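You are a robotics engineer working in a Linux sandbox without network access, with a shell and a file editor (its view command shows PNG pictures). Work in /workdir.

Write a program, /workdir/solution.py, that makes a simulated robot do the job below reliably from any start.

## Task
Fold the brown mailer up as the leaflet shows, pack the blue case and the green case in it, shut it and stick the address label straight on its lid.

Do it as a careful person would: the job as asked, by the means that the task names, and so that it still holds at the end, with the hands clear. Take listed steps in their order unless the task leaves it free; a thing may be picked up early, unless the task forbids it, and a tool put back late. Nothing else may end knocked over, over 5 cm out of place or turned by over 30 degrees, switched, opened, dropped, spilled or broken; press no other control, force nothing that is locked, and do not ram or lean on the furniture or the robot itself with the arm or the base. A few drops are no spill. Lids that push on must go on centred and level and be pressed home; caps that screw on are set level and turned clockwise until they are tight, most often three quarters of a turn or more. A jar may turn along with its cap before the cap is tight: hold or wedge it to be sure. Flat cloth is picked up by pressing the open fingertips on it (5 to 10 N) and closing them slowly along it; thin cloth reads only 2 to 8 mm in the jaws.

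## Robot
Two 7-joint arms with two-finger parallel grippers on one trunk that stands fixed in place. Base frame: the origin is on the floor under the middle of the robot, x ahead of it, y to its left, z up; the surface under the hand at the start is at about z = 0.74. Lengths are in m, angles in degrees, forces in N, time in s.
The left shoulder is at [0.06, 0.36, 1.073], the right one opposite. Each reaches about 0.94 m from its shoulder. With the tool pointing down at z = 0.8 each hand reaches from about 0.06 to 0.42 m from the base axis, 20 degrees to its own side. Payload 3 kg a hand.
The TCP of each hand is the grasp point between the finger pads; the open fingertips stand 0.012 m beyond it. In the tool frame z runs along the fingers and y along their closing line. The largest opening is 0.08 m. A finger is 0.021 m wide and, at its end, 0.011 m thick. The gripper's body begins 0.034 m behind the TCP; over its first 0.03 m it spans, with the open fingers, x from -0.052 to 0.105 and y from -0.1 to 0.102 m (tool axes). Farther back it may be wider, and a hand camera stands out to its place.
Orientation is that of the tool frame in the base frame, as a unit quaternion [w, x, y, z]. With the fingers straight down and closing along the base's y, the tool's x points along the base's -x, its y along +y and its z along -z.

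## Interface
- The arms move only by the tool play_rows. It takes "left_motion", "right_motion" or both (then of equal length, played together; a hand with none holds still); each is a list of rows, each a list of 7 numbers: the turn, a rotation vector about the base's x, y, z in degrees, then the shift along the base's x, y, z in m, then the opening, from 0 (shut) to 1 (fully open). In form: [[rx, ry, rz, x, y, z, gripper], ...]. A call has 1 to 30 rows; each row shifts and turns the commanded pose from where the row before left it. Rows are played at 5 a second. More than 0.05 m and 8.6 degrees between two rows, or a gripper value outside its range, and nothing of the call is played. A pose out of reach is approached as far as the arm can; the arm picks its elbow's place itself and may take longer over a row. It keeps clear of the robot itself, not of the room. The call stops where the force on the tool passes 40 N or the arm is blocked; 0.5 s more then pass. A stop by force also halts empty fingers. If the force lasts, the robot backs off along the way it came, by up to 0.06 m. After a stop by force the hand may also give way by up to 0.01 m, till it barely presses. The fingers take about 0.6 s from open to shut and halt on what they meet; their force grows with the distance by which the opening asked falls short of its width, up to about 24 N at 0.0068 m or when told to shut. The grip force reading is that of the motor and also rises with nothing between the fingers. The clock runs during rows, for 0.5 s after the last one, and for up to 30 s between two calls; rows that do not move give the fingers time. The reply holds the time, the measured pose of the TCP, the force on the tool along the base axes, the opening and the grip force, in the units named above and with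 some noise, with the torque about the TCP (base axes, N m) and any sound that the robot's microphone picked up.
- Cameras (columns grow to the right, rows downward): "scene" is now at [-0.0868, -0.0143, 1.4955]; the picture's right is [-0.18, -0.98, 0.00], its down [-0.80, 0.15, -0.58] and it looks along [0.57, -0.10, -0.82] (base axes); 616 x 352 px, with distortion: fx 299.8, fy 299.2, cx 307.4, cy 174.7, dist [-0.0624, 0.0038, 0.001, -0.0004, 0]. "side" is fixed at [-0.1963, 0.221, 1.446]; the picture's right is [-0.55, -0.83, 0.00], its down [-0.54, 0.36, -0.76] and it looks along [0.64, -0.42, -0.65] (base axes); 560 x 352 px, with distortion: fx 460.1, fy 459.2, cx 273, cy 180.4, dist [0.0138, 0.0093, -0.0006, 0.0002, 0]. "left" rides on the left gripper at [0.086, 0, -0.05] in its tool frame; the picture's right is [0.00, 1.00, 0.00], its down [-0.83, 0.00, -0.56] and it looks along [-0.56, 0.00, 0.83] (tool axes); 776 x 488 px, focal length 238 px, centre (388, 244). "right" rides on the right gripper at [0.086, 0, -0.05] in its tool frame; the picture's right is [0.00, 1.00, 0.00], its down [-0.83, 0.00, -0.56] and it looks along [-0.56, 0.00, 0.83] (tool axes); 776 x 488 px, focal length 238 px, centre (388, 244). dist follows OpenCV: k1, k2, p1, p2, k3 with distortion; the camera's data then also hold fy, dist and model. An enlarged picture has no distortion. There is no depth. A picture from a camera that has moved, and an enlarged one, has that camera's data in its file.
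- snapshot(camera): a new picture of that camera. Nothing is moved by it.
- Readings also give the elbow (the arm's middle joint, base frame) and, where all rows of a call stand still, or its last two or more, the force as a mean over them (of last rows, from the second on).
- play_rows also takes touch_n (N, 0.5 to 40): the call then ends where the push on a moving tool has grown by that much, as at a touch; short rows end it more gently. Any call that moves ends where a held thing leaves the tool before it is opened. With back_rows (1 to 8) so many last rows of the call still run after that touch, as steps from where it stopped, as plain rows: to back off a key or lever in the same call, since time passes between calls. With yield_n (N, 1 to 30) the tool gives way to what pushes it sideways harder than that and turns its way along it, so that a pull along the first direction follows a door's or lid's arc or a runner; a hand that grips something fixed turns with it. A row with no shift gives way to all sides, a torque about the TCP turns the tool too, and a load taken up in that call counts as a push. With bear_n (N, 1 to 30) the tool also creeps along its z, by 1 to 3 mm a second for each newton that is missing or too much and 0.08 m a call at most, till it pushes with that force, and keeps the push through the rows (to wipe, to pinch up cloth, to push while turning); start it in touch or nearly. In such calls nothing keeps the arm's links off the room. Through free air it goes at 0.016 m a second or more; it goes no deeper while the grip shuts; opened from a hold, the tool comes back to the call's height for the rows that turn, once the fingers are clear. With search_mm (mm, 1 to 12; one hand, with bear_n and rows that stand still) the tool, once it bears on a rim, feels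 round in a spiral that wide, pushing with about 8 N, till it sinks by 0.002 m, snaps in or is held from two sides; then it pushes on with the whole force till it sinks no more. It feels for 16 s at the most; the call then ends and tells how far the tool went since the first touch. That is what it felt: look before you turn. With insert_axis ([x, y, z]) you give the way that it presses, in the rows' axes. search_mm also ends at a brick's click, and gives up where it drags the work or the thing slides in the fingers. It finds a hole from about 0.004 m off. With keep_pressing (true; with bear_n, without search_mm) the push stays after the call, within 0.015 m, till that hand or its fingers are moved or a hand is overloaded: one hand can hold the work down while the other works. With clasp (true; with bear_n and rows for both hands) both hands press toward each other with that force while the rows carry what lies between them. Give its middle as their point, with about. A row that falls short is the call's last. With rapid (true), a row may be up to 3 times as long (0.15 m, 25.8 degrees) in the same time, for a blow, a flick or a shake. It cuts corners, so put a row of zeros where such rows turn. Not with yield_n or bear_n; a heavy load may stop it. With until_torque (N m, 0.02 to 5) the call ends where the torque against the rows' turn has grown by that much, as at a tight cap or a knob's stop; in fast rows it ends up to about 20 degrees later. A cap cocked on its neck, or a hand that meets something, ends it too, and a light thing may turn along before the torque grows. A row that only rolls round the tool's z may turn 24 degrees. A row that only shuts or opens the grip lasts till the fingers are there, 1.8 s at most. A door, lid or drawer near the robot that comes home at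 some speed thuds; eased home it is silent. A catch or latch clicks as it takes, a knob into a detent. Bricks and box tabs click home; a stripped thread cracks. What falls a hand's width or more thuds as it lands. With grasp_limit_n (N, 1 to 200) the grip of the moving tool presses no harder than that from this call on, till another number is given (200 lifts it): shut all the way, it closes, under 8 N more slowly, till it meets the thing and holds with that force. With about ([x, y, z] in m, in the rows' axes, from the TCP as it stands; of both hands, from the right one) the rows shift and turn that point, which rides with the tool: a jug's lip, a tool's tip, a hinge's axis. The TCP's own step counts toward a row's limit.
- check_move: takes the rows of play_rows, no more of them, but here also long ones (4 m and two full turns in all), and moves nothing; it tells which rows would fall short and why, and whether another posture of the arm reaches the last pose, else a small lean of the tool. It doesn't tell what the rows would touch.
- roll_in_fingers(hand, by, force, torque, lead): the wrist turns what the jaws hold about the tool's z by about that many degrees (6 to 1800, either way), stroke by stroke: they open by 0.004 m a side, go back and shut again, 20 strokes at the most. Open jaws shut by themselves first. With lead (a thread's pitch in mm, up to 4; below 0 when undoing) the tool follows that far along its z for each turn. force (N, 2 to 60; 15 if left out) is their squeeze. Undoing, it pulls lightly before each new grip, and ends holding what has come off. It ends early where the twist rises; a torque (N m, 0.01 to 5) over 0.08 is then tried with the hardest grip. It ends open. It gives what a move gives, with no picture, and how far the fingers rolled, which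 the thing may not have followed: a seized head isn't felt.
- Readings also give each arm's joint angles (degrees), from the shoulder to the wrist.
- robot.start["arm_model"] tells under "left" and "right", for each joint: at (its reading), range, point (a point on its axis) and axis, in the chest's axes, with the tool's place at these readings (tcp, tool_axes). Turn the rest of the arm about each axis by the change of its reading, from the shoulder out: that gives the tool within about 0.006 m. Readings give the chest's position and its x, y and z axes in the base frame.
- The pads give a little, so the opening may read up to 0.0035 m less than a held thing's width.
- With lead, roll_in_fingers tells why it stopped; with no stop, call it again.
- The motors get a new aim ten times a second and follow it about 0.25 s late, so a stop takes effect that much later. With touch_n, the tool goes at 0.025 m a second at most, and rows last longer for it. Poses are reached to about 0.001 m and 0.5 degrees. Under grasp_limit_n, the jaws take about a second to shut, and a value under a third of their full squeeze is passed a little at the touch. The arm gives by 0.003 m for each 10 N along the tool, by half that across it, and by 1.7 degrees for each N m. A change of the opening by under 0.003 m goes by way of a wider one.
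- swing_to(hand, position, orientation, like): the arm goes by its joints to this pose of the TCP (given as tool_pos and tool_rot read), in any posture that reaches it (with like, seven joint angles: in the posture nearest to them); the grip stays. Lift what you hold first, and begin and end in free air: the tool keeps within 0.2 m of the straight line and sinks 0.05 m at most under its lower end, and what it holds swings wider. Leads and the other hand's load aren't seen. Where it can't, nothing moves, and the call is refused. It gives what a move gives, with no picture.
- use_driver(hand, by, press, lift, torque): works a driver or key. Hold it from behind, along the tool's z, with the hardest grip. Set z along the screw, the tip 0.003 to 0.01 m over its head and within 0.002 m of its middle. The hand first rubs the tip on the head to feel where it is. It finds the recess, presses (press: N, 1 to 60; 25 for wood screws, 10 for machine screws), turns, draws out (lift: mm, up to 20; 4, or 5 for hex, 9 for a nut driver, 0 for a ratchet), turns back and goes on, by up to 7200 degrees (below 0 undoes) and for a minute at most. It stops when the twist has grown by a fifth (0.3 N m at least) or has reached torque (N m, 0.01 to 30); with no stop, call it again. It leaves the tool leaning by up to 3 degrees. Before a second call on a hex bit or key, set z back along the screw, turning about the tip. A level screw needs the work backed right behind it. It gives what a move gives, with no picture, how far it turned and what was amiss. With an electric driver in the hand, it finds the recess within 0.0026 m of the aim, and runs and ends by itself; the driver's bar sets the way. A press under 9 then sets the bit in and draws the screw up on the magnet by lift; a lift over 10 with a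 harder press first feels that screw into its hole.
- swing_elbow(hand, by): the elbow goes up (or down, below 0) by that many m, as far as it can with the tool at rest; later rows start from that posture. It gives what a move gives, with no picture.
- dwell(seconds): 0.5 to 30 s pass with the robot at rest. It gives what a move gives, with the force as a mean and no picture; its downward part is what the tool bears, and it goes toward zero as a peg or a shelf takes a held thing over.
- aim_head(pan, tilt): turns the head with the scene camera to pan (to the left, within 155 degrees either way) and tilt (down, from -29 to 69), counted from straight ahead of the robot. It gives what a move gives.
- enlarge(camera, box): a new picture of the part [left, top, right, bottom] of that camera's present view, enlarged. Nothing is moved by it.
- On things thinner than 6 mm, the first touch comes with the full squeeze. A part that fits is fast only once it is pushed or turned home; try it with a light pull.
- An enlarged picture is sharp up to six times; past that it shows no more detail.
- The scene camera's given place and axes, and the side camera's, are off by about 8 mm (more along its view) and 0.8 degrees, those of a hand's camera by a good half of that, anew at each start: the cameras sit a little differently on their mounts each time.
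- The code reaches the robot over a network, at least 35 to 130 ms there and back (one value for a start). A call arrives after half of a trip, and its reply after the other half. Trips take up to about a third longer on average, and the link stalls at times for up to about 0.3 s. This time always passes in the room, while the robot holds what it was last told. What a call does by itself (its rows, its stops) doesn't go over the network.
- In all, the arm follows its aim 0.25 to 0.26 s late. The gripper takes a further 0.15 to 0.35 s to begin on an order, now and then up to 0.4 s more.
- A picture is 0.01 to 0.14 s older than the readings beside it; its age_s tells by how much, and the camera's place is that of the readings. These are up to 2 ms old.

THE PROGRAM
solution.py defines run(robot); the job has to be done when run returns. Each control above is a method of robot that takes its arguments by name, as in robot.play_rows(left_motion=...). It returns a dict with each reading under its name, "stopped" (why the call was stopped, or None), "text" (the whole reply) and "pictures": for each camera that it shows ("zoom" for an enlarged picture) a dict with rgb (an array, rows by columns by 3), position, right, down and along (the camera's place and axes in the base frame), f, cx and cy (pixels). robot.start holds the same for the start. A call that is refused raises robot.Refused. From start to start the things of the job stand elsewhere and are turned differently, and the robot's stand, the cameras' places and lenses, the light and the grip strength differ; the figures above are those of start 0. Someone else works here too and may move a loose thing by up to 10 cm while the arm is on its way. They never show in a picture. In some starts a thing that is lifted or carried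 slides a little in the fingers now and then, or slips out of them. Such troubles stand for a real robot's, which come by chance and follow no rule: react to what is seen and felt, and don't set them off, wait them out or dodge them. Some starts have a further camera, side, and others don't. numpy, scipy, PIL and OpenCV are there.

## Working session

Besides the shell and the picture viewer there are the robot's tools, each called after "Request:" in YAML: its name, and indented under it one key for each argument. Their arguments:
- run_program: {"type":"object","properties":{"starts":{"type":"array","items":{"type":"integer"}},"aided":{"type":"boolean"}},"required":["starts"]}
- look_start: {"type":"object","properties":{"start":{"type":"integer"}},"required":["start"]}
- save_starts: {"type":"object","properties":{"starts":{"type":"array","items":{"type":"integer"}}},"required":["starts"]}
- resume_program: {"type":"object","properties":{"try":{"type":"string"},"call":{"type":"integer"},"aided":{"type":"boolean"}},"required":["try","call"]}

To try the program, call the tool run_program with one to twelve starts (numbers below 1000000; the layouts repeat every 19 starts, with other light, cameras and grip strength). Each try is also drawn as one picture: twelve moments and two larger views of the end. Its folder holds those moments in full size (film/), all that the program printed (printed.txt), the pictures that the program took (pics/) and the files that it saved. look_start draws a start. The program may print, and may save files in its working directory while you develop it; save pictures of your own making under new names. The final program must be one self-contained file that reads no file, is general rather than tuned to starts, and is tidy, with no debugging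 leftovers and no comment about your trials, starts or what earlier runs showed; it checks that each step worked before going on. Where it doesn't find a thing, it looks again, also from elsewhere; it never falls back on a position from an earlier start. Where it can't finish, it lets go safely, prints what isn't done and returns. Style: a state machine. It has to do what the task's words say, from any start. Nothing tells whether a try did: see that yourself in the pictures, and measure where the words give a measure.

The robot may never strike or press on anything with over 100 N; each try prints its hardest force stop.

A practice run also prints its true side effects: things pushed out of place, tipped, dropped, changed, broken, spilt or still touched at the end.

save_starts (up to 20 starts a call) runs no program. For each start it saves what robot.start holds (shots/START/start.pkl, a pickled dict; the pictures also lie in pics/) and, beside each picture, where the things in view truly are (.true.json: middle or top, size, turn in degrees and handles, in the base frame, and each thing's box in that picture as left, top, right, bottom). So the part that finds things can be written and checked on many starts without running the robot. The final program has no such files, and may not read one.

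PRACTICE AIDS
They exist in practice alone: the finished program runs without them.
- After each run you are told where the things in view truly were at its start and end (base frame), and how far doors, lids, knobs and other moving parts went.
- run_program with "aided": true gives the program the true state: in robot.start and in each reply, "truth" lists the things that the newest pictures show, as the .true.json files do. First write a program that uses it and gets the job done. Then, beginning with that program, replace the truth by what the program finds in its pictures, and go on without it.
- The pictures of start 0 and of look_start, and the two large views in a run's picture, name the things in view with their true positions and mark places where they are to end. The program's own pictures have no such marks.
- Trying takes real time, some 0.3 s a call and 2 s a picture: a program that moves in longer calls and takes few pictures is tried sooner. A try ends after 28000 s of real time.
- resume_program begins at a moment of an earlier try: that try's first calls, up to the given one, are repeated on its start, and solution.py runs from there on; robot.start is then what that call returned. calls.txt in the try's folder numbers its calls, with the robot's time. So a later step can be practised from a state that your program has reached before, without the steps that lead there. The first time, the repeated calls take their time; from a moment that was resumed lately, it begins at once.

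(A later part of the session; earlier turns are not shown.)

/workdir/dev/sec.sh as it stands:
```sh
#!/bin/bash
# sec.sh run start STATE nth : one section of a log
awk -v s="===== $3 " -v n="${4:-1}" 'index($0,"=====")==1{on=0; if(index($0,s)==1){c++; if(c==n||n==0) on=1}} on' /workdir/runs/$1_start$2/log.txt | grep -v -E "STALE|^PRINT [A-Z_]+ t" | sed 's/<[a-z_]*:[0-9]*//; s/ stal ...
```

```bash
cd /workdir/dev; grep -l "Trouble packing\|Trouble clearing\|Trouble finding" ../data/069/*/log.txt; for k in $(grep -l "Trouble packing" ../data/069/*/log.txt | sed 's/.*start//; s/\/.*//'); do echo "== $k"; ./sec.sh 069 $k PACK 0 400 | sed 's/ stops so far[^N]*N//; s/ q\[[^]]*\]//g; s/\(left\|right\) joints allow[^]]*\]\]*//; s/ R p.*w[0-9.]*//; s/@[-0-9. ]*fw.*rlw=[-0-9]*//; s/ fw=.*riw=[0-9]*//' | grep -v "draw_off\|rise:\|swing:\|hold:\|bear:\|land:\|let_go" | cut -c1-190; done
```

```text
../data/069/069_start21/log.txt
../data/069/069_start27/log.txt
../data/069/069_start29/log.txt
../data/069/069_start36/log.txt
../data/069/069_start37/log.txt
../data/069/069_start42/log.txt
== 21
===== PACK call 477
   find_case 59 #479 m0.63 cpu0.5 ('blue',) [704.7 240.7] 89.2 err [-0.3 -0.3] 0.2 z8 tilt0
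   find_case 60 #483 m0.93 cpu0.4 ('blue',) [704.1 241.4] 89.6 err [-0.9  0.4] 0.6 z8 tilt0
484 t674 take_case:1363 L p[-284 240 252.5] F[0 1 0] w72.7
   find_case 61 #486 m0.93 cpu0.3 ('blue',) [704.6 241.9] 89.7 err [-0.4  0.9] 0.7 z8 tilt0
487 t676 take_case:1364 L p[-282 243 121.0] F[1 0 1] w72.7
   find_case 62 #489 m0.93 cpu0.4 ('blue',) [704.3 241.2] 89.5 err [-0.7  0.2] 0.5 z8 tilt0
490 t678 take_case:1366 L p[-284 242 43.2] F[0 0 1] w72.7
491 t679 take_case:1367 L p[-282 244 25.7] F[-1  0 20] w72.8
492 t681 take_case:1368 L p[-282 248 28.1] F[ 0  6 21] w0.0
493 t682 carry:1372 L p[-284 241 41.8] F[ 1 -1 -1] w0.0
PRINT Trouble packing the cases: the case is not between the fingers
===== PACK call 496
   share_in_box 63 #499 m0.98 cpu0.4  TRUE lwt:87.9 blue -0.97 {(-240, 268, 8, -1, 0), (-284, 163, 8, -1, 0)}
   find_case 64 #501 m0.93 cpu0.4 ('blue',) [731.9 201.1] 89.9 err [-0.1  1.1] -0.1 z8 tilt0
   find_case 65 #505 m0.92 cpu0.4 ('blue',) [732.2 199.7] 89.9 err [ 0.2 -0.3] -0.1 z8 tilt0
506 t695 take_case:1363 L p[-238 268 253.7] F[-1 -1  0] w71.3
   find_case 66 #508 m0.93 cpu0.4 ('blue',) [731.1 201.2] 89.9 err [-0.9  1.2] -0.1 z8 tilt0
509 t697 take_case:1364 L p[-240 267 120.0] F[0 1 0] w71.3
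   find_case 67 #511 m0.92 cpu0.4 ('blue',) [732.  200.7] 89.9 err [-0.   0.7] -0.1 z8 tilt0
512 t699 take_case:1366 L p[-240 267 40.7] F[0 1 1] w71.3
513 t700 take_case:1367 L p[-239 268 14.8] F[-1  1  0] w71.3
514 t702 take_case:1368 L p[-240 268 15.4] F[1 0 0] w51.1
515 t703 carry:1372 L p[-242 268 42.9] F[ 1  0 -1] w51.1
516 t709 carry:1372 L p[0 -63 98.6] F[ 0  0 -2] w51.1
   look 68 #519 m0.78 cpu0.2  TRUE lwt:87.9
520 t712 carry:1372 L p[1 2 83.3] F[-1  0  4] w51.1
521 t714 pack_case:1395 L p[0 1 65.1] F[0 0 2] w51.1
522 t715 pack_case:1396 L p[-0 1 65.8] F[ 0 -1  2] w57.1
523 t718 pack_case:1397 L p[-0 -59 142.7] F[0 0 1] w57.1
   share_in_box 69 #526 m0.96 cpu0.4  TRUE lwt:87.8 blue 0.97 {(-285, 161, 8, -1, 0), (0, 4, 11, 0, 0)}
   share_in_box 70 #529 m0.96 cpu0.4  TRUE lwt:87.8 green 0.00 {(-285, 161, 8, -1, 0), (0, 4, 11, 0, 0)}
   find_case 71 #534 m0.13/0.00 cpu4.4 LOST
   find_case 72 #538 m0.77 cpu0.4 ('green',) [625.  240.8] 89.8 err [-1.  -0.2] -0.2 z8 tilt0
539 t732 take_case:1363 L p[-283 160 252.2] F[ 0  0 -1] w72.4
   find_case 73 #541 m0.78 cpu0.3 ('green',) [625.  240.9] 89.8 err [-1.  -0.1] -0.2 z8 tilt0
542 t733 take_case:1364 L p[-284 162 123.4] F[0 0 0] w72.4
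   find_case 74 #544 m0.82 cpu0.3 ('green',) [624.4 240.9] 89.9 err [-1.6 -0.1] -0.1 z8 tilt0
545 t735 take_case:1366 L p[-285 159 42.3] F[0 0 0] w72.4
546 t736 take_case:1367 L p[-284 161 16.1] F[1 1 0] w72.4
547 t738 take_case:1368 L p[-283 159 16.1] F[0 0 3] w51.2
548 t739 carry:1372 L p[-284 159 43.9] F[1 0 0] w51.2
549 t744 carry:1372 L p[1 -61 97.2] F[-1 -1 -1] w51.2
   look 75 #552 m0.74 cpu0.3  TRUE lwt:87.8 liw:91.5
553 t747 carry:1372 L p[-1 3 84.4] F[-1  1  3] w51.2
554 t748 pack_case:1395 L p[-0 2 65.7] F[ 0 -2  1] w51.2
555 t750 pack_case:1396 L p[-0 2 65.4] F[0 0 2] w57.0
556 t753 pack_case:1397 L p[1 -57 142.7] F[0 0 0] w57.0
   share_in_box 76 #559 m0.95 cpu0.4  TRUE lwt:87.8 green 0.96 {(0, 3, 11, 0, 0), (-1, 3, 27, 0, 0)}
== 27
===== PACK call 572
   find_case 68 #577 m0.05/0.00 cpu4.1 LOST
   find_case 69 #581 m0.93 cpu0.3 ('blue',) [715.7 185.4] 90.2 err [ 0.7 -1.6] 0.2 z8 tilt0
582 t770 take_case:1363 L p[-275 239 252.4] F[ 0  1 -1] w72.1
   find_case 70 #584 m0.93 cpu0.3 ('blue',) [715.6 185. ] 90.2 err [ 0.6 -2. ] 0.2 z8 tilt0
585 t772 take_case:1364 L p[-276 239 122.9] F[-1  0  0] w72.1
   find_case 71 #587 m0.92 cpu0.4 ('blue',) [714.1 184.6] 89.9 err [-0.9 -2.4] -0.1 z8 tilt0
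588 t774 take_case:1366 L p[-275 236 42.1] F[-1  0  0] w72.1
589 t775 take_case:1367 L p[-275 236 15.7] F[0 0 0] w72.1
590 t777 take_case:1368 L p[-275 236 13.9] F[0 0 1] w51.6
591 t778 carry:1372 L p[-275 236 42.4] F[ 0  0 -2] w51.6
592 t783 carry:1372 L p[-1 -62 97.3] F[ 0  0 -1] w51.6
   look 72 #595 m0.74 cpu0.3 
596 t786 carry:1372 L p[-1 1 83.7] F[ 0 -1  4] w51.6
597 t788 pack_case:1395 L p[0 0 64.5] F[ 0 -2  2] w51.6
598 t789 pack_case:1396 L p[0 1 64.3] F[0 0 2] w57.3
599 t792 pack_case:1397 L p[-1 -58 142.4] F[0 0 0] w57.3
   share_in_box 73 #602 m0.94 cpu0.3  blue 0.97 {(-279, 158, 8, -1, 0), (-3, 3, 11, 1, 0)}
   find_case 74 #607 m0.00/0.00 cpu3.6 LOST
   find_case 75 #611 m0.85 cpu0.2 ('green',) [635.7 186.7] 90.1 err [ 0.7 -0.3] 0.1 z8 tilt0
612 t802 take_case:1363 L p[-278 159 251.8] F[0 0 0] w72.1
   find_case 76 #614 m0.85 cpu0.2 ('green',) [635.8 186.7] 90.0 err [ 0.8 -0.3] 0.0 z8 tilt0
615 t804 take_case:1364 L p[-277 159 122.3] F[0 0 1] w72.1
   find_case 77 #617 m0.84 cpu0.3 ('green',) [636.7 186. ] 90.0 err [ 1.7 -1. ] -0.0 z8 tilt0
618 t806 take_case:1366 L p[-277 160 43.3] F[0 1 1] w72.1
619 t807 take_case:1367 L p[-278 160 16.0] F[0 0 0] w72.1
620 t808 take_case:1368 L p[-278 160 16.1] F[0 0 1] w51.1
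621 t810 carry:1372 L p[-277 160 42.7] F[0 0 0] w41.3
PRINT Trouble packing the cases: the case is not between the fingers
===== PACK call 624
   share_in_box 78 #627 m0.96 cpu0.4  green 0.00 {(-3, 4, 11, 1, 0), (-278, 162, 8, -2, 0)}
   find_case 79 #629 m0.84 cpu0.4 ('green',) [637.4 186.2] 89.0 err [-0.6 -0.8] 0.0 z8 tilt0
   find_case 80 #633 m0.85 cpu0.2 ('green',) [637.3 186.2] 88.9 err [-0.7 -0.8] -0.1 z8 tilt0
634 t821 take_case:1363 L p[-278 161 252.7] F[0 0 0] w72.0
   find_case 81 #636 m0.84 cpu0.3 ('green',) [637.1 186.3] 88.9 err [-0.9 -0.7] -0.1 z8 tilt0
637 t823 take_case:1364 L p[-277 160 123.2] F[1 0 0] w72.0
   find_case 82 #639 m0.84 cpu0.3 ('green',) [637.8 185.8] 88.9 err [-0.2 -1.2] -0.1 z8 tilt0
640 t824 take_case:1366 L p[-274 162 44.4] F[0 0 0] w72.0
641 t826 take_case:1367 L p[-276 161 15.7] F[0 0 1] w72.0
642 t827 take_case:1368 L p[-278 162 15.1] F[ 0 -1  0] w51.4
643 t828 carry:1372 L p[-277 161 42.8] F[ 0  0 -1] w51.4
644 t833 carry:1372 L p[0 -63 98.1] F[ 0 -1  0] w51.4
   look 83 #647 m0.75 cpu0.3 
648 t836 carry:1372 L p[-0 2 83.4] F[-1  0  4] w51.4
649 t838 pack_case:1395 L p[1 -1 64.7] F[1 0 2] w51.4
650 t840 pack_case:1396 L p[1 -1 64.5] F[ 1 -1  2] w57.4
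651 t842 pack_case:1397 L p[0 -58 142.8] F[0 0 0] w57.4
   share_in_box 84 #654 m0.94 cpu0.4  green 0.95 {(-3, 3, 11, 1, 0), (-2, 2, 27, 0, 0)}
== 29
===== PACK call 628
   find_case 73 #630 m0.73 cpu0.4 ('blue',) [632.6 234.9] 90.0 err [ 1.6 -1.1] 0.0 z8 tilt0
   find_case 74 #634 m0.93 cpu0.3 ('blue',) [631.9 237.1] 90.1 err [0.9 1.1] 0.1 z8 tilt0
635 t866 take_case:1363 L p[-274 165 252.3] F[0 0 0] w72.3
   find_case 75 #637 m0.93 cpu0.3 ('blue',) [631.3 236. ] 90.1 err [0.3 0. ] 0.1 z8 tilt0
638 t868 take_case:1364 L p[-272 164 122.8] F[ 0  0 -1] w72.3
   find_case 76 #640 m0.93 cpu0.4 ('blue',) [631.4 236.3] 90.0 err [0.4 0.3] -0.0 z8 tilt0
641 t870 take_case:1366 L p[-271 163 44.2] F[0 1 0] w72.3
642 t871 take_case:1367 L p[-274 163 15.0] F[0 0 0] w72.3
643 t873 take_case:1368 L p[-274 163 14.6] F[0 0 0] w51.4
644 t874 carry:1372 L p[-272 165 42.1] F[0 0 0] w51.4
645 t879 carry:1372 L p[-0 -62 96.8] F[ 0  1 -1] w51.4
   look 77 #648 m0.75 cpu0.3 
649 t882 carry:1372 L p[1 2 84.5] F[-1 -1  4] w51.4
650 t884 pack_case:1395 L p[1 -2 65.5] F[ 0 -2  1] w51.4
651 t885 pack_case:1396 L p[0 -1 65.1] F[-1 -1  2] w57.2
652 t888 pack_case:1397 L p[-1 -58 141.9] F[0 0 0] w57.2
   share_in_box 78 #655 m0.95 cpu0.3  blue 0.95 {(1, 2, 11, -1, 0), (-267, 246, 8, -3, 0)}
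   find_case 79 #660 m0.00/0.00 cpu3.3 LOST
   find_case 80 #664 m0.83 cpu0.3 ('green',) [712.  233.6] 90.1 err [ 1.  -0.4] 0.1 z8 tilt0
665 t900 take_case:1363 L p[-267 247 251.5] F[0 0 0] w72.3
   find_case 81 #667 m0.85 cpu0.4 ('green',) [712.1 233.7] 90.1 err [ 1.1 -0.3] 0.1 z8 tilt0
668 t902 take_case:1364 L p[-269 245 124.7] F[1 1 0] w72.3
   find_case 82 #670 m0.85 cpu0.4 ('green',) [711.3 234.4] 90.2 err [0.3 0.4] 0.2 z8 tilt0
671 t904 take_case:1366 L p[-267 247 43.1] F[-1  0  0] w72.3
672 t905 take_case:1367 L p[-268 248 13.7] F[ 0 -1  0] w72.3
673 t907 take_case:1368 L p[-269 248 13.7] F[0 0 0] w0.1
674 t908 carry:1372 L p[-266 247 43.1] F[ 0  0 -1] w0.1
PRINT Trouble packing the cases: the case is not between the fingers
===== PACK call 677
   share_in_box 83 #680 m0.96 cpu0.3  green -0.46 {(-349, 285, 8, -3, 0), (1, 3, 11, 0, 0)}
   find_case 84 #682 m0.77 cpu0.3 ('green',) [742.2 319.5] 89.8 err [-0.8 -0.5] -0.2 z8 tilt0
   find_case 85 #686 m0.73 cpu0.3 ('green',) [744.  320.3] 89.8 err [1.  0.3] -0.2 z8 tilt0
687 t920 take_case:1363 L p[-350 285 253.3] F[0 0 0] w72.5
   find_case 86 #689 m0.71 cpu0.3 ('green',) [743.2 320. ] 89.6 err [0.2 0. ] -0.4 z8 tilt0
690 t922 take_case:1364 L p[-351 286 127.0] F[ 0 -1  0] w72.5
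   find_case 87 #692 m0.71 cpu0.4 ('green',) [742.8 320.5] 89.6 err [-0.2  0.5] -0.4 z8 tilt0
693 t924 take_case:1366 L p[-352 285 46.8] F[0 0 0] w72.5
694 t925 take_case:1367 L p[-350 285 15.8] F[0 0 0] w72.5
695 t927 take_case:1368 L p[-350 283 15.2] F[0 1 0] w51.0
696 t928 carry:1372 L p[-349 282 43.7] F[0 0 0] w51.0
697 t934 carry:1372 L p[4 -61 98.1] F[-1  1  0] w51.0
   look 88 #700 m0.76 cpu0.3 
701 t937 carry:1372 L p[1 3 82.5] F[1 1 3] w51.0
702 t939 pack_case:1395 L p[1 1 64.9] F[ 1 -1  2] w51.0
703 t941 pack_case:1396 L p[1 1 64.8] F[ 1 -1  2] w57.5
704 t943 pack_case:1397 L p[2 -57 141.9] F[0 0 0] w57.5
   share_in_box 89 #707 m0.94 cpu0.4  green 0.93 {(2, 4, 27, 0, 0), (1, 2, 11, 0, 0)}
== 36
===== PACK call 544
   find_case 66 #546 m0.71 cpu0.3 ('blue',) [634.  241.7] 89.4 err [ 0.  -0.3] 0.4 z8 tilt0
   find_case 67 #550 m0.93 cpu0.5 ('blue',) [632.8 241.5] 89.3 err [-1.2 -0.5] 0.3 z8 tilt0
551 t776 take_case:1363 L p[-287 157 251.5] F[-1  0 -1] w72.2
   find_case 68 #553 m0.93 cpu0.4 ('blue',) [633.4 241.6] 89.2 err [-0.6 -0.4] 0.2 z8 tilt0
554 t778 take_case:1364 L p[-287 159 123.3] F[1 0 0] w72.2
   find_case 69 #556 m0.93 cpu0.3 ('blue',) [632.7 241.5] 89.2 err [-1.3 -0.5] 0.2 z8 tilt0
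557 t780 take_case:1366 L p[-284 160 41.3] F[ 0  1 -1] w72.2
558 t781 take_case:1367 L p[-286 159 14.8] F[0 0 1] w72.2
559 t783 take_case:1368 L p[-286 158 15.0] F[-1  0 -1] w51.7
560 t785 carry:1372 L p[-284 156 42.0] F[0 1 1] w0.0 3 (left hand): the held thing left the tool
PRINT Trouble packing the cases: the left hand was stopped: stopped in row 3 (left hand): the held thing left the tool
===== PACK call 563
   share_in_box 70 #566 m0.97 cpu0.4  blue -0.07 {(-282, 163, 8, -4, 0), (-280, 245, 8, -3, 0)}
   find_case 71 #568 m0.93 cpu0.3 ('blue',) [632.  241.1] 89.3 err [-1.   0.1] 0.3 z8 tilt0
   find_case 72 #572 m0.92 cpu0.4 ('blue',) [632.8 241.6] 89.4 err [-0.2  0.6] 0.4 z8 tilt0
573 t798 take_case:1363 L p[-283 163 251.6] F[-1  0  0] w71.8
   find_case 73 #575 m0.92 cpu0.3 ('blue',) [632.8 241.6] 89.4 err [-0.2  0.6] 0.4 z8 tilt0
576 t800 take_case:1364 L p[-282 161 120.9] F[0 0 1] w71.8
   find_case 74 #578 m0.92 cpu0.5 ('blue',) [633.1 242.1] 89.3 err [0.1 1.1] 0.3 z8 tilt0
579 t802 take_case:1366 L p[-284 163 42.6] F[1 1 1] w71.8
580 t803 take_case:1367 L p[-284 164 14.5] F[-1  1  0] w71.8
581 t804 take_case:1368 L p[-284 164 14.9] F[0 0 0] w51.4
582 t806 carry:1372 L p[-284 164 42.9] F[-1  0  0] w51.4
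583 t810 carry:1372 L p[-0 -61 97.0] F[ 1  1 -1] w51.3
   look 75 #586 m0.74 cpu0.3 
587 t814 carry:1372 L p[2 2 84.2] F[0 0 4] w51.2
588 t816 pack_case:1395 L p[-0 0 66.1] F[ 0 -2  1] w51.2
589 t818 pack_case:1396 L p[-0 0 66.0] F[ 0 -1  2] w57.4
590 t820 pack_case:1397 L p[-0 -57 143.5] F[0 0 0] w57.4
   share_in_box 76 #593 m0.96 cpu0.4  blue 0.98 {(-1, 4, 11, 0, 0), (-280, 245, 8, -3, 0)}
   share_in_box 77 #596 m0.96 cpu0.3  green 0.00 {(-280, 245, 8, -3, 0), (-1, 3, 11, 0, 0)}
   find_case 78 #601 m0.00/0.00 cpu3.2 LOST
   find_case 79 #605 m0.78 cpu0.3 ('green',) [714.4 241.6] 90.0 err [-0.6 -0.4] -0.0 z8 tilt0
606 t833 take_case:1363 L p[-281 244 250.8] F[0 0 0] w72.0
   find_case 80 #608 m0.80 cpu0.3 ('green',) [713.9 241.5] 90.0 err [-1.1 -0.5] 0.0 z8 tilt0
609 t835 take_case:1364 L p[-280 245 124.1] F[-1  0  0] w72.0
   find_case 81 #611 m0.83 cpu0.3 ('green',) [714.6 241.5] 90.0 err [-0.4 -0.5] 0.0 z8 tilt0
612 t836 take_case:1366 L p[-279 245 41.4] F[-1  0  0] w72.0
613 t838 take_case:1367 L p[-278 245 12.1] F[1 0 0] w72.0
614 t839 take_case:1368 L p[-279 246 12.3] F[0 0 0] w51.4
615 t840 carry:1372 L p[-281 246 41.9] F[ 0  0 -1] w51.3
616 t846 carry:1372 L p[1 -64 96.9] F[0 0 0] w51.3
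   look 82 #619 m0.76 cpu0.3 
620 t850 carry:1372 L p[-2 -0 83.7] F[-1  0  3] w51.3
621 t851 pack_case:1395 L p[0 0 63.5] F[ 1 -1  1] w51.3
622 t853 pack_case:1396 L p[-0 0 64.3] F[1 0 2] w57.2
623 t856 pack_case:1397 L p[-1 -57 141.0] F[1 0 0] w57.2
   share_in_box 83 #626 m0.95 cpu0.4  green 0.93 {(0, 4, 11, 0, 0), (-1, 5, 27, 0, 0)}
== 42
===== PACK call 607
   find_case 74 #609 m0.39 cpu0.3 ('blue',) [720.4 267. ] 12.6 err [16.4 27. ] -77.4 z8 tilt0
   find_case 75 #613 m0.93 cpu0.3 ('blue',) [702.7 239.9] 90.2 err [-1.3 -0.1] 0.2 z8 tilt0
614 t797 take_case:1363 L p[-290 234 252.0] F[ 1 -1  0] w71.9
   find_case 76 #616 m0.93 cpu0.3 ('blue',) [704.1 239.2] 90.1 err [ 0.1 -0.8] 0.1 z8 tilt0
617 t799 take_case:1364 L p[-289 235 121.8] F[0 1 0] w71.9
   find_case 77 #619 m0.93 cpu0.3 ('blue',) [702.9 238.9] 90.2 err [-1.1 -1.1] 0.2 z8 tilt0
620 t800 take_case:1366 L p[-289 230 41.6] F[0 0 1] w71.9
621 t801 take_case:1367 L p[-289 235 15.2] F[0 1 0] w71.9
622 t803 take_case:1368 L p[-289 235 14.5] F[0 1 0] w51.4
623 t804 carry:1372 L p[-288 233 43.7] F[0 0 0] w51.4
624 t806 carry:1372 L p[-269 185 97.4] F[1 0 1] w0.0 7 (left hand): the held thing left the tool
PRINT Trouble packing the cases: the left hand was stopped: stopped in row 7 (left hand): the held thing left the tool
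===== PACK call 627
   look 78 #632 m0.97 cpu0.3 
   share_in_box 79 #640 m0.97 cpu0.3  blue -0.99 {(-276, 169, 8, -5, 0), (-267, 248, 8, -5, 0)}
   find_case 80 #642 m0.92 cpu0.3 ('blue',) [703.  238.6] 90.2 err [-1.   0.6] 0.2 z8 tilt0
   find_case 81 #646 m0.93 cpu0.4 ('blue',) [702.9 237.6] 90.3 err [-1.1 -0.4] 0.3 z8 tilt0
647 t827 take_case:1363 L p[-267 247 252.2] F[0 0 0] w72.0
   find_case 82 #649 m0.93 cpu0.4 ('blue',) [703.9 238.2] 90.2 err [-0.1  0.2] 0.2 z8 tilt0
650 t828 take_case:1364 L p[-263 247 124.9] F[ 0  0 -1] w72.0
   find_case 83 #652 m0.92 cpu0.4 ('blue',) [702.8 237.2] 90.3 err [-1.2 -0.8] 0.3 z8 tilt0
653 t830 take_case:1366 L p[-265 248 40.6] F[1 0 0] w72.0
654 t831 take_case:1367 L p[-265 247 14.9] F[-1  0  0] w72.0
655 t833 take_case:1368 L p[-265 246 15.1] F[ 1  0 -1] w51.4
656 t834 carry:1372 L p[-264 248 43.8] F[ 0  0 -1] w51.4
657 t839 carry:1372 L p[2 -66 96.6] F[-1 -1 -1] w51.4
   look 84 #660 m0.76 cpu0.3 
661 t843 carry:1372 L p[1 1 84.8] F[ 0 -1  3] w51.4
662 t844 pack_case:1395 L p[2 -1 65.4] F[ 0 -2  2] w51.4
663 t846 pack_case:1396 L p[0 -1 64.6] F[ 1 -3  2] w57.3
664 t848 pack_case:1397 L p[0 -58 142.7] F[0 0 0] w57.3
   share_in_box 85 #667 m0.95 cpu0.3  blue 0.95 {(-277, 168, 8, -5, 0), (-1, 1, 11, 0, 0)}
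   share_in_box 86 #670 m0.95 cpu0.4  green 0.00 {(-277, 168, 8, -5, 0), (-1, 1, 11, 0, 0)}
   find_case 87 #675 m0.21/0.00 cpu4.6 LOST
   find_case 88 #679 m0.86 cpu0.3 ('green',) [623.8 241.2] 89.8 err [-0.2  0.2] -0.2 z8 tilt0
680 t861 take_case:1363 L p[-278 166 251.2] F[0 0 1] w72.5
   find_case 89 #682 m0.86 cpu0.3 ('green',) [623.7 241.4] 89.9 err [-0.3  0.4] -0.1 z8 tilt0
683 t863 take_case:1364 L p[-278 169 125.0] F[1 0 1] w72.5
   find_case 90 #685 m0.85 cpu0.3 ('green',) [623.9 242. ] 89.9 err [-0.1  1. ] -0.1 z8 tilt0
686 t864 take_case:1366 L p[-280 170 45.8] F[0 0 0] w72.5
687 t865 take_case:1367 L p[-278 168 17.5] F[-1  0  1] w72.5
688 t867 take_case:1368 L p[-279 170 16.2] F[0 0 0] w51.2
689 t868 carry:1372 L p[-279 168 44.4] F[ 0  0 -1] w51.2
690 t873 carry:1372 L p[2 -62 97.6] F[ 0  0 -1] w51.2
   look 91 #693 m0.76 cpu0.2 
694 t876 carry:1372 L p[1 3 83.0] F[ 0 -1  2] w51.2
695 t878 pack_case:1395 L p[0 1 64.5] F[ 1 -1  2] w51.2
696 t879 pack_case:1396 L p[1 1 64.5] F[ 0 -1  2] w57.1
697 t882 pack_case:1397 L p[1 -55 142.8] F[1 0 0] w57.1
   share_in_box 92 #700 m0.93 cpu0.4  green 0.95 {(1, 5, 27, 0, 0), (-1, 1, 11, 0, 0)}
```

```bash
cd /workdir/dev; for k in 21 42 27 29 31; do echo "== $k"; for s in SHUT HOME SEAT; do ./sec.sh 069 $k $s 0 400 | grep -A1 -E "tip_lid|tuck_in|press_lid" | grep -E "PEEK|press_lid" | sed 's/ stops so far[^N]*N//; s/ PEEK #[0-9]*//; s/ at \[.*//; s/^[0-9]* t[0-9]* press_lid:[0-9]* R p\[[-0-9]* //; s/ w[0-9.]*.*//' | tr '\n' '|' | tr -s ' ' | cut -c1-900; echo; done; done
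```

```text
== 21
 tuck=45.1 lid=-8.6 bw=84.5| tuck=69.8 lid=21.3| tuck=103.3 lid=19.2 bw=86.7| tuck=115.5 lid=19.3 bw=89.2| lid=67.6 tuck=114.2 fw=84.9| lid=67.0 tuck=112.0 fw=84.9| lid=75.4 tuck=97.4 fw=84.9| lid=87.1 tuck=91.1 fw=84.9| lid=93.4 tuck=85.8 fw=84.9| lid=93.4 tuck=85.8 fw=84.9 bw=89.6|

-16 113.5] F[0 0 0]| lid=93.0 tuck=86.2 fw=84.9|-16 76.6] F[ 0 -1 0]| lid=92.9 tuck=86.3 fw=84.9|-15 70.3] F[ 3 3 15]| lid=94.9 tuck=84.1 fw=84.9|-16 70.3] F[ 5 1 17]| lid=92.9 tuck=86.4 fw=84.9|-18 69.1] F[ 4 4 16]| lid=91.7 tuck=87.7 fw=84.9|-18 69.1] F[ 4 8 14]| lid=91.7 tuck=87.7 fw=84.9|-23 77.3] F[1 0 1]| lid=91.7 tuck=87.7 fw=84.9|-23 136.5] F[ 0 -1 1]| lid=91.7 tuck=87.7 fw=84.9 bw=91.3|

-18 111.0] F[0 1 0]| lid=97.6 tuck=80.3 fw=84.8 bw=82.3|-17 76.1] F[ 0 -1 1]| lid=97.6 tuck=80.3 fw=84.8 bw=82.3|-15 67.5] F[ 4 0 15]| lid=101.0 tuck=77.2 fw=84.8 bw=82.1|-15 67.6] F[ 4 5 15]| lid=100.8 tuck=77.4 fw=84.8 bw=82.2|-20 76.6] F[1 0 0]| lid=97.8 tuck=80.2 fw=84.8 bw=82.4|-20 136.2] F[0 0 0]| lid=97.8 tuck=80.2 fw=84.8 bw=82.4|

== 42
 tuck=39.2 lid=0.5 bw=84.2| tuck=65.1 lid=20.4| tuck=104.0 lid=19.4| tuck=114.7 lid=17.8 bw=88.8| lid=64.6 tuck=116.1 fw=84.6| lid=70.2 tuck=100.9 fw=84.6| lid=81.6 tuck=95.6 fw=84.6| lid=91.7 tuck=87.7 fw=84.6| lid=91.6 tuck=87.8 fw=84.6 bw=91.3|

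-17 113.5] F[0 0 0]| lid=91.4 tuck=88.0 fw=84.7|-14 77.9] F[0 0 0]| lid=91.3 tuck=88.1 fw=84.7|-15 70.1] F[ 3 1 14]| lid=93.1 tuck=86.1 fw=84.7|-17 69.7] F[ 3 3 16]| lid=91.7 tuck=87.7 fw=84.7|-17 69.6] F[ 1 6 16]| lid=91.7 tuck=87.7 fw=84.7|-22 75.5] F[ 1 -1 1]| lid=91.7 tuck=87.7 fw=84.7|-23 134.3] F[0 0 0]| lid=91.7 tuck=87.7 fw=84.7|

-16 109.6] F[0 0 0]| lid=97.2 tuck=80.7 fw=84.6 bw=82.7|-15 76.4] F[0 1 0]| lid=97.2 tuck=80.7 fw=84.6 bw=82.7|-15 68.3] F[ 4 1 15]| lid=100.7 tuck=77.5 fw=84.6 bw=82.4|-16 69.2] F[ 2 4 15]| lid=100.5 tuck=77.8 fw=84.6 bw=82.5|-19 74.7] F[0 1 0]| lid=97.4 tuck=80.6 fw=84.6 bw=82.7|-19 135.1] F[ 0 -1 0]| lid=97.4 tuck=80.6 fw=84.6 bw=82.7|

== 27
 tuck=44.7 lid=-7.8 bw=84.2| tuck=68.9 lid=20.7| tuck=106.1 lid=16.2 bw=85.8| tuck=116.3 lid=18.8 bw=88.0| lid=63.0 tuck=122.0 fw=84.8| lid=72.7 tuck=100.2 fw=84.8| lid=82.4 tuck=95.2 fw=84.8| lid=90.5 tuck=88.8 fw=84.8| lid=90.5 tuck=88.8 fw=84.8 bw=91.3|

-17 113.0] F[-1 0 1]| lid=90.2 tuck=89.1 fw=84.8|-16 77.7] F[ 1 -1 0]| lid=90.1 tuck=89.2 fw=84.8|-14 69.6] F[ 5 2 14]| lid=92.5 tuck=86.8 fw=84.8|-16 70.0] F[ 3 4 16]| lid=91.7 tuck=87.7 fw=84.8|-19 76.4] F[ 0 -1 0]| lid=91.7 tuck=87.7 fw=84.8|-19 136.8] F[ 0 -1 0]| lid=91.6 tuck=87.8 fw=84.8 bw=91.3|

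-16 113.0] F[0 0 0]| lid=90.7 tuck=85.7 fw=84.8 bw=83.1|-16 76.4] F[ 1 -2 1]| lid=93.4 tuck=83.9 fw=84.8 bw=83.1|-16 68.3] F[ 1 2 14]| lid=100.3 tuck=78.0 fw=84.7 bw=82.8|-16 68.3] F[ 2 4 14]| lid=100.1 tuck=78.3 fw=84.7 bw=83.0|-18 68.9] F[ 2 2 17]| lid=97.4 tuck=81.3 fw=84.7 bw=85.7|-21 69.6] F[ 2 3 18]| lid=95.5 tuck=83.5 fw=84.7 bw=87.6|-23 70.4] F[ 2 2 18]| lid=92.8 tuck=86.5 fw=84.7 bw=90.3|-24 68.2] F[ 1 3 16]| lid=91.7 tuck=87.7 fw=84.7 bw=91.3|-30 76.4] F[0 0 0]| lid=91.7 tuck=87.7 fw=84.7 bw=91.3|-28 136.3] F[1 1 1]| lid=91.7 tuck=87.7 fw=84.7 bw=91.3|

== 29
 tuck=39.5 lid=-0.8 bw=84.3| tuck=64.7 lid=17.0| tuck=109.7 lid=14.1 bw=89.9| tuck=116.1 lid=14.8 bw=90.7| lid=62.3 tuck=116.1 fw=84.9| lid=68.3 tuck=116.1 fw=84.9| lid=76.4 tuck=98.4 fw=84.5| lid=87.8 tuck=91.1 fw=84.5| lid=91.7 tuck=87.7 fw=84.5| lid=91.6 tuck=87.8 fw=84.5 bw=91.3|

-19 113.3] F[0 0 1]| lid=91.4 tuck=88.0 fw=84.5|-16 78.2] F[ 0 -1 -1]| lid=91.3 tuck=88.1 fw=84.5|-15 69.6] F[ 4 2 16]| lid=91.8 tuck=87.6 fw=84.6|-15 69.5] F[ 5 5 16]| lid=91.7 tuck=87.7 fw=84.6|-20 77.5] F[0 0 1]| lid=91.7 tuck=87.7 fw=84.6|-21 136.8] F[ 0 -1 1]| lid=91.7 tuck=87.8 fw=84.6|

-16 113.5] F[0 0 0]| lid=94.2 tuck=83.0 fw=84.5 bw=82.6|-16 76.4] F[ 1 -1 1]| lid=94.2 tuck=83.0 fw=84.5 bw=82.6|-14 68.3] F[ 4 0 17]| lid=100.8 tuck=77.4 fw=84.5 bw=82.3|-15 68.4] F[ 1 6 16]| lid=100.5 tuck=77.8 fw=84.5 bw=82.6|-20 74.6] F[0 0 0]| lid=97.3 tuck=81.4 fw=84.5 bw=85.7|-19 135.0] F[0 0 0]| lid=97.3 tuck=81.4 fw=84.5 bw=85.7|

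== 31
 tuck=41.2 lid=-2.7 bw=84.2| tuck=69.3 lid=17.3| tuck=106.1 lid=16.5 bw=89.4| tuck=116.0 lid=16.2 bw=90.5| lid=66.2 tuck=114.8 fw=86.3| lid=73.2 tuck=100.2 fw=85.2| lid=82.6 tuck=95.1 fw=85.2| lid=91.7 tuck=87.8 fw=85.2| lid=91.6 tuck=87.8 fw=85.2 bw=91.3|

-16 112.3] F[ 1 -1 0]| lid=91.4 tuck=88.0 fw=85.2|-17 76.4] F[0 0 0]| lid=91.3 tuck=88.1 fw=85.2|-16 70.3] F[ 5 1 16]| lid=92.4 tuck=87.0 fw=85.2|-17 69.9] F[ 2 5 17]| lid=91.7 tuck=87.7 fw=85.2|-21 76.7] F[ 0 0 -1]| lid=91.7 tuck=87.7 fw=85.2|-20 136.8] F[1 1 0]| lid=91.7 tuck=87.8 fw=85.2|

-15 112.3] F[0 1 0]| lid=97.8 tuck=80.5 fw=85.1 bw=83.4|-16 76.7] F[ 0 1 -1]| lid=97.8 tuck=80.5 fw=85.1 bw=83.4|-15 68.4] F[ 3 3 14]| lid=99.7 tuck=78.7 fw=85.1 bw=83.3|-15 68.4] F[ 4 4 16]| lid=99.5 tuck=79.0 fw=85.1 bw=83.6|-19 75.7] F[0 0 0]| lid=97.6 tuck=81.1 fw=85.1 bw=85.4|-20 135.9] F[0 0 0]| lid=97.6 tuck=81.1 fw=85.1 bw=85.4|
```

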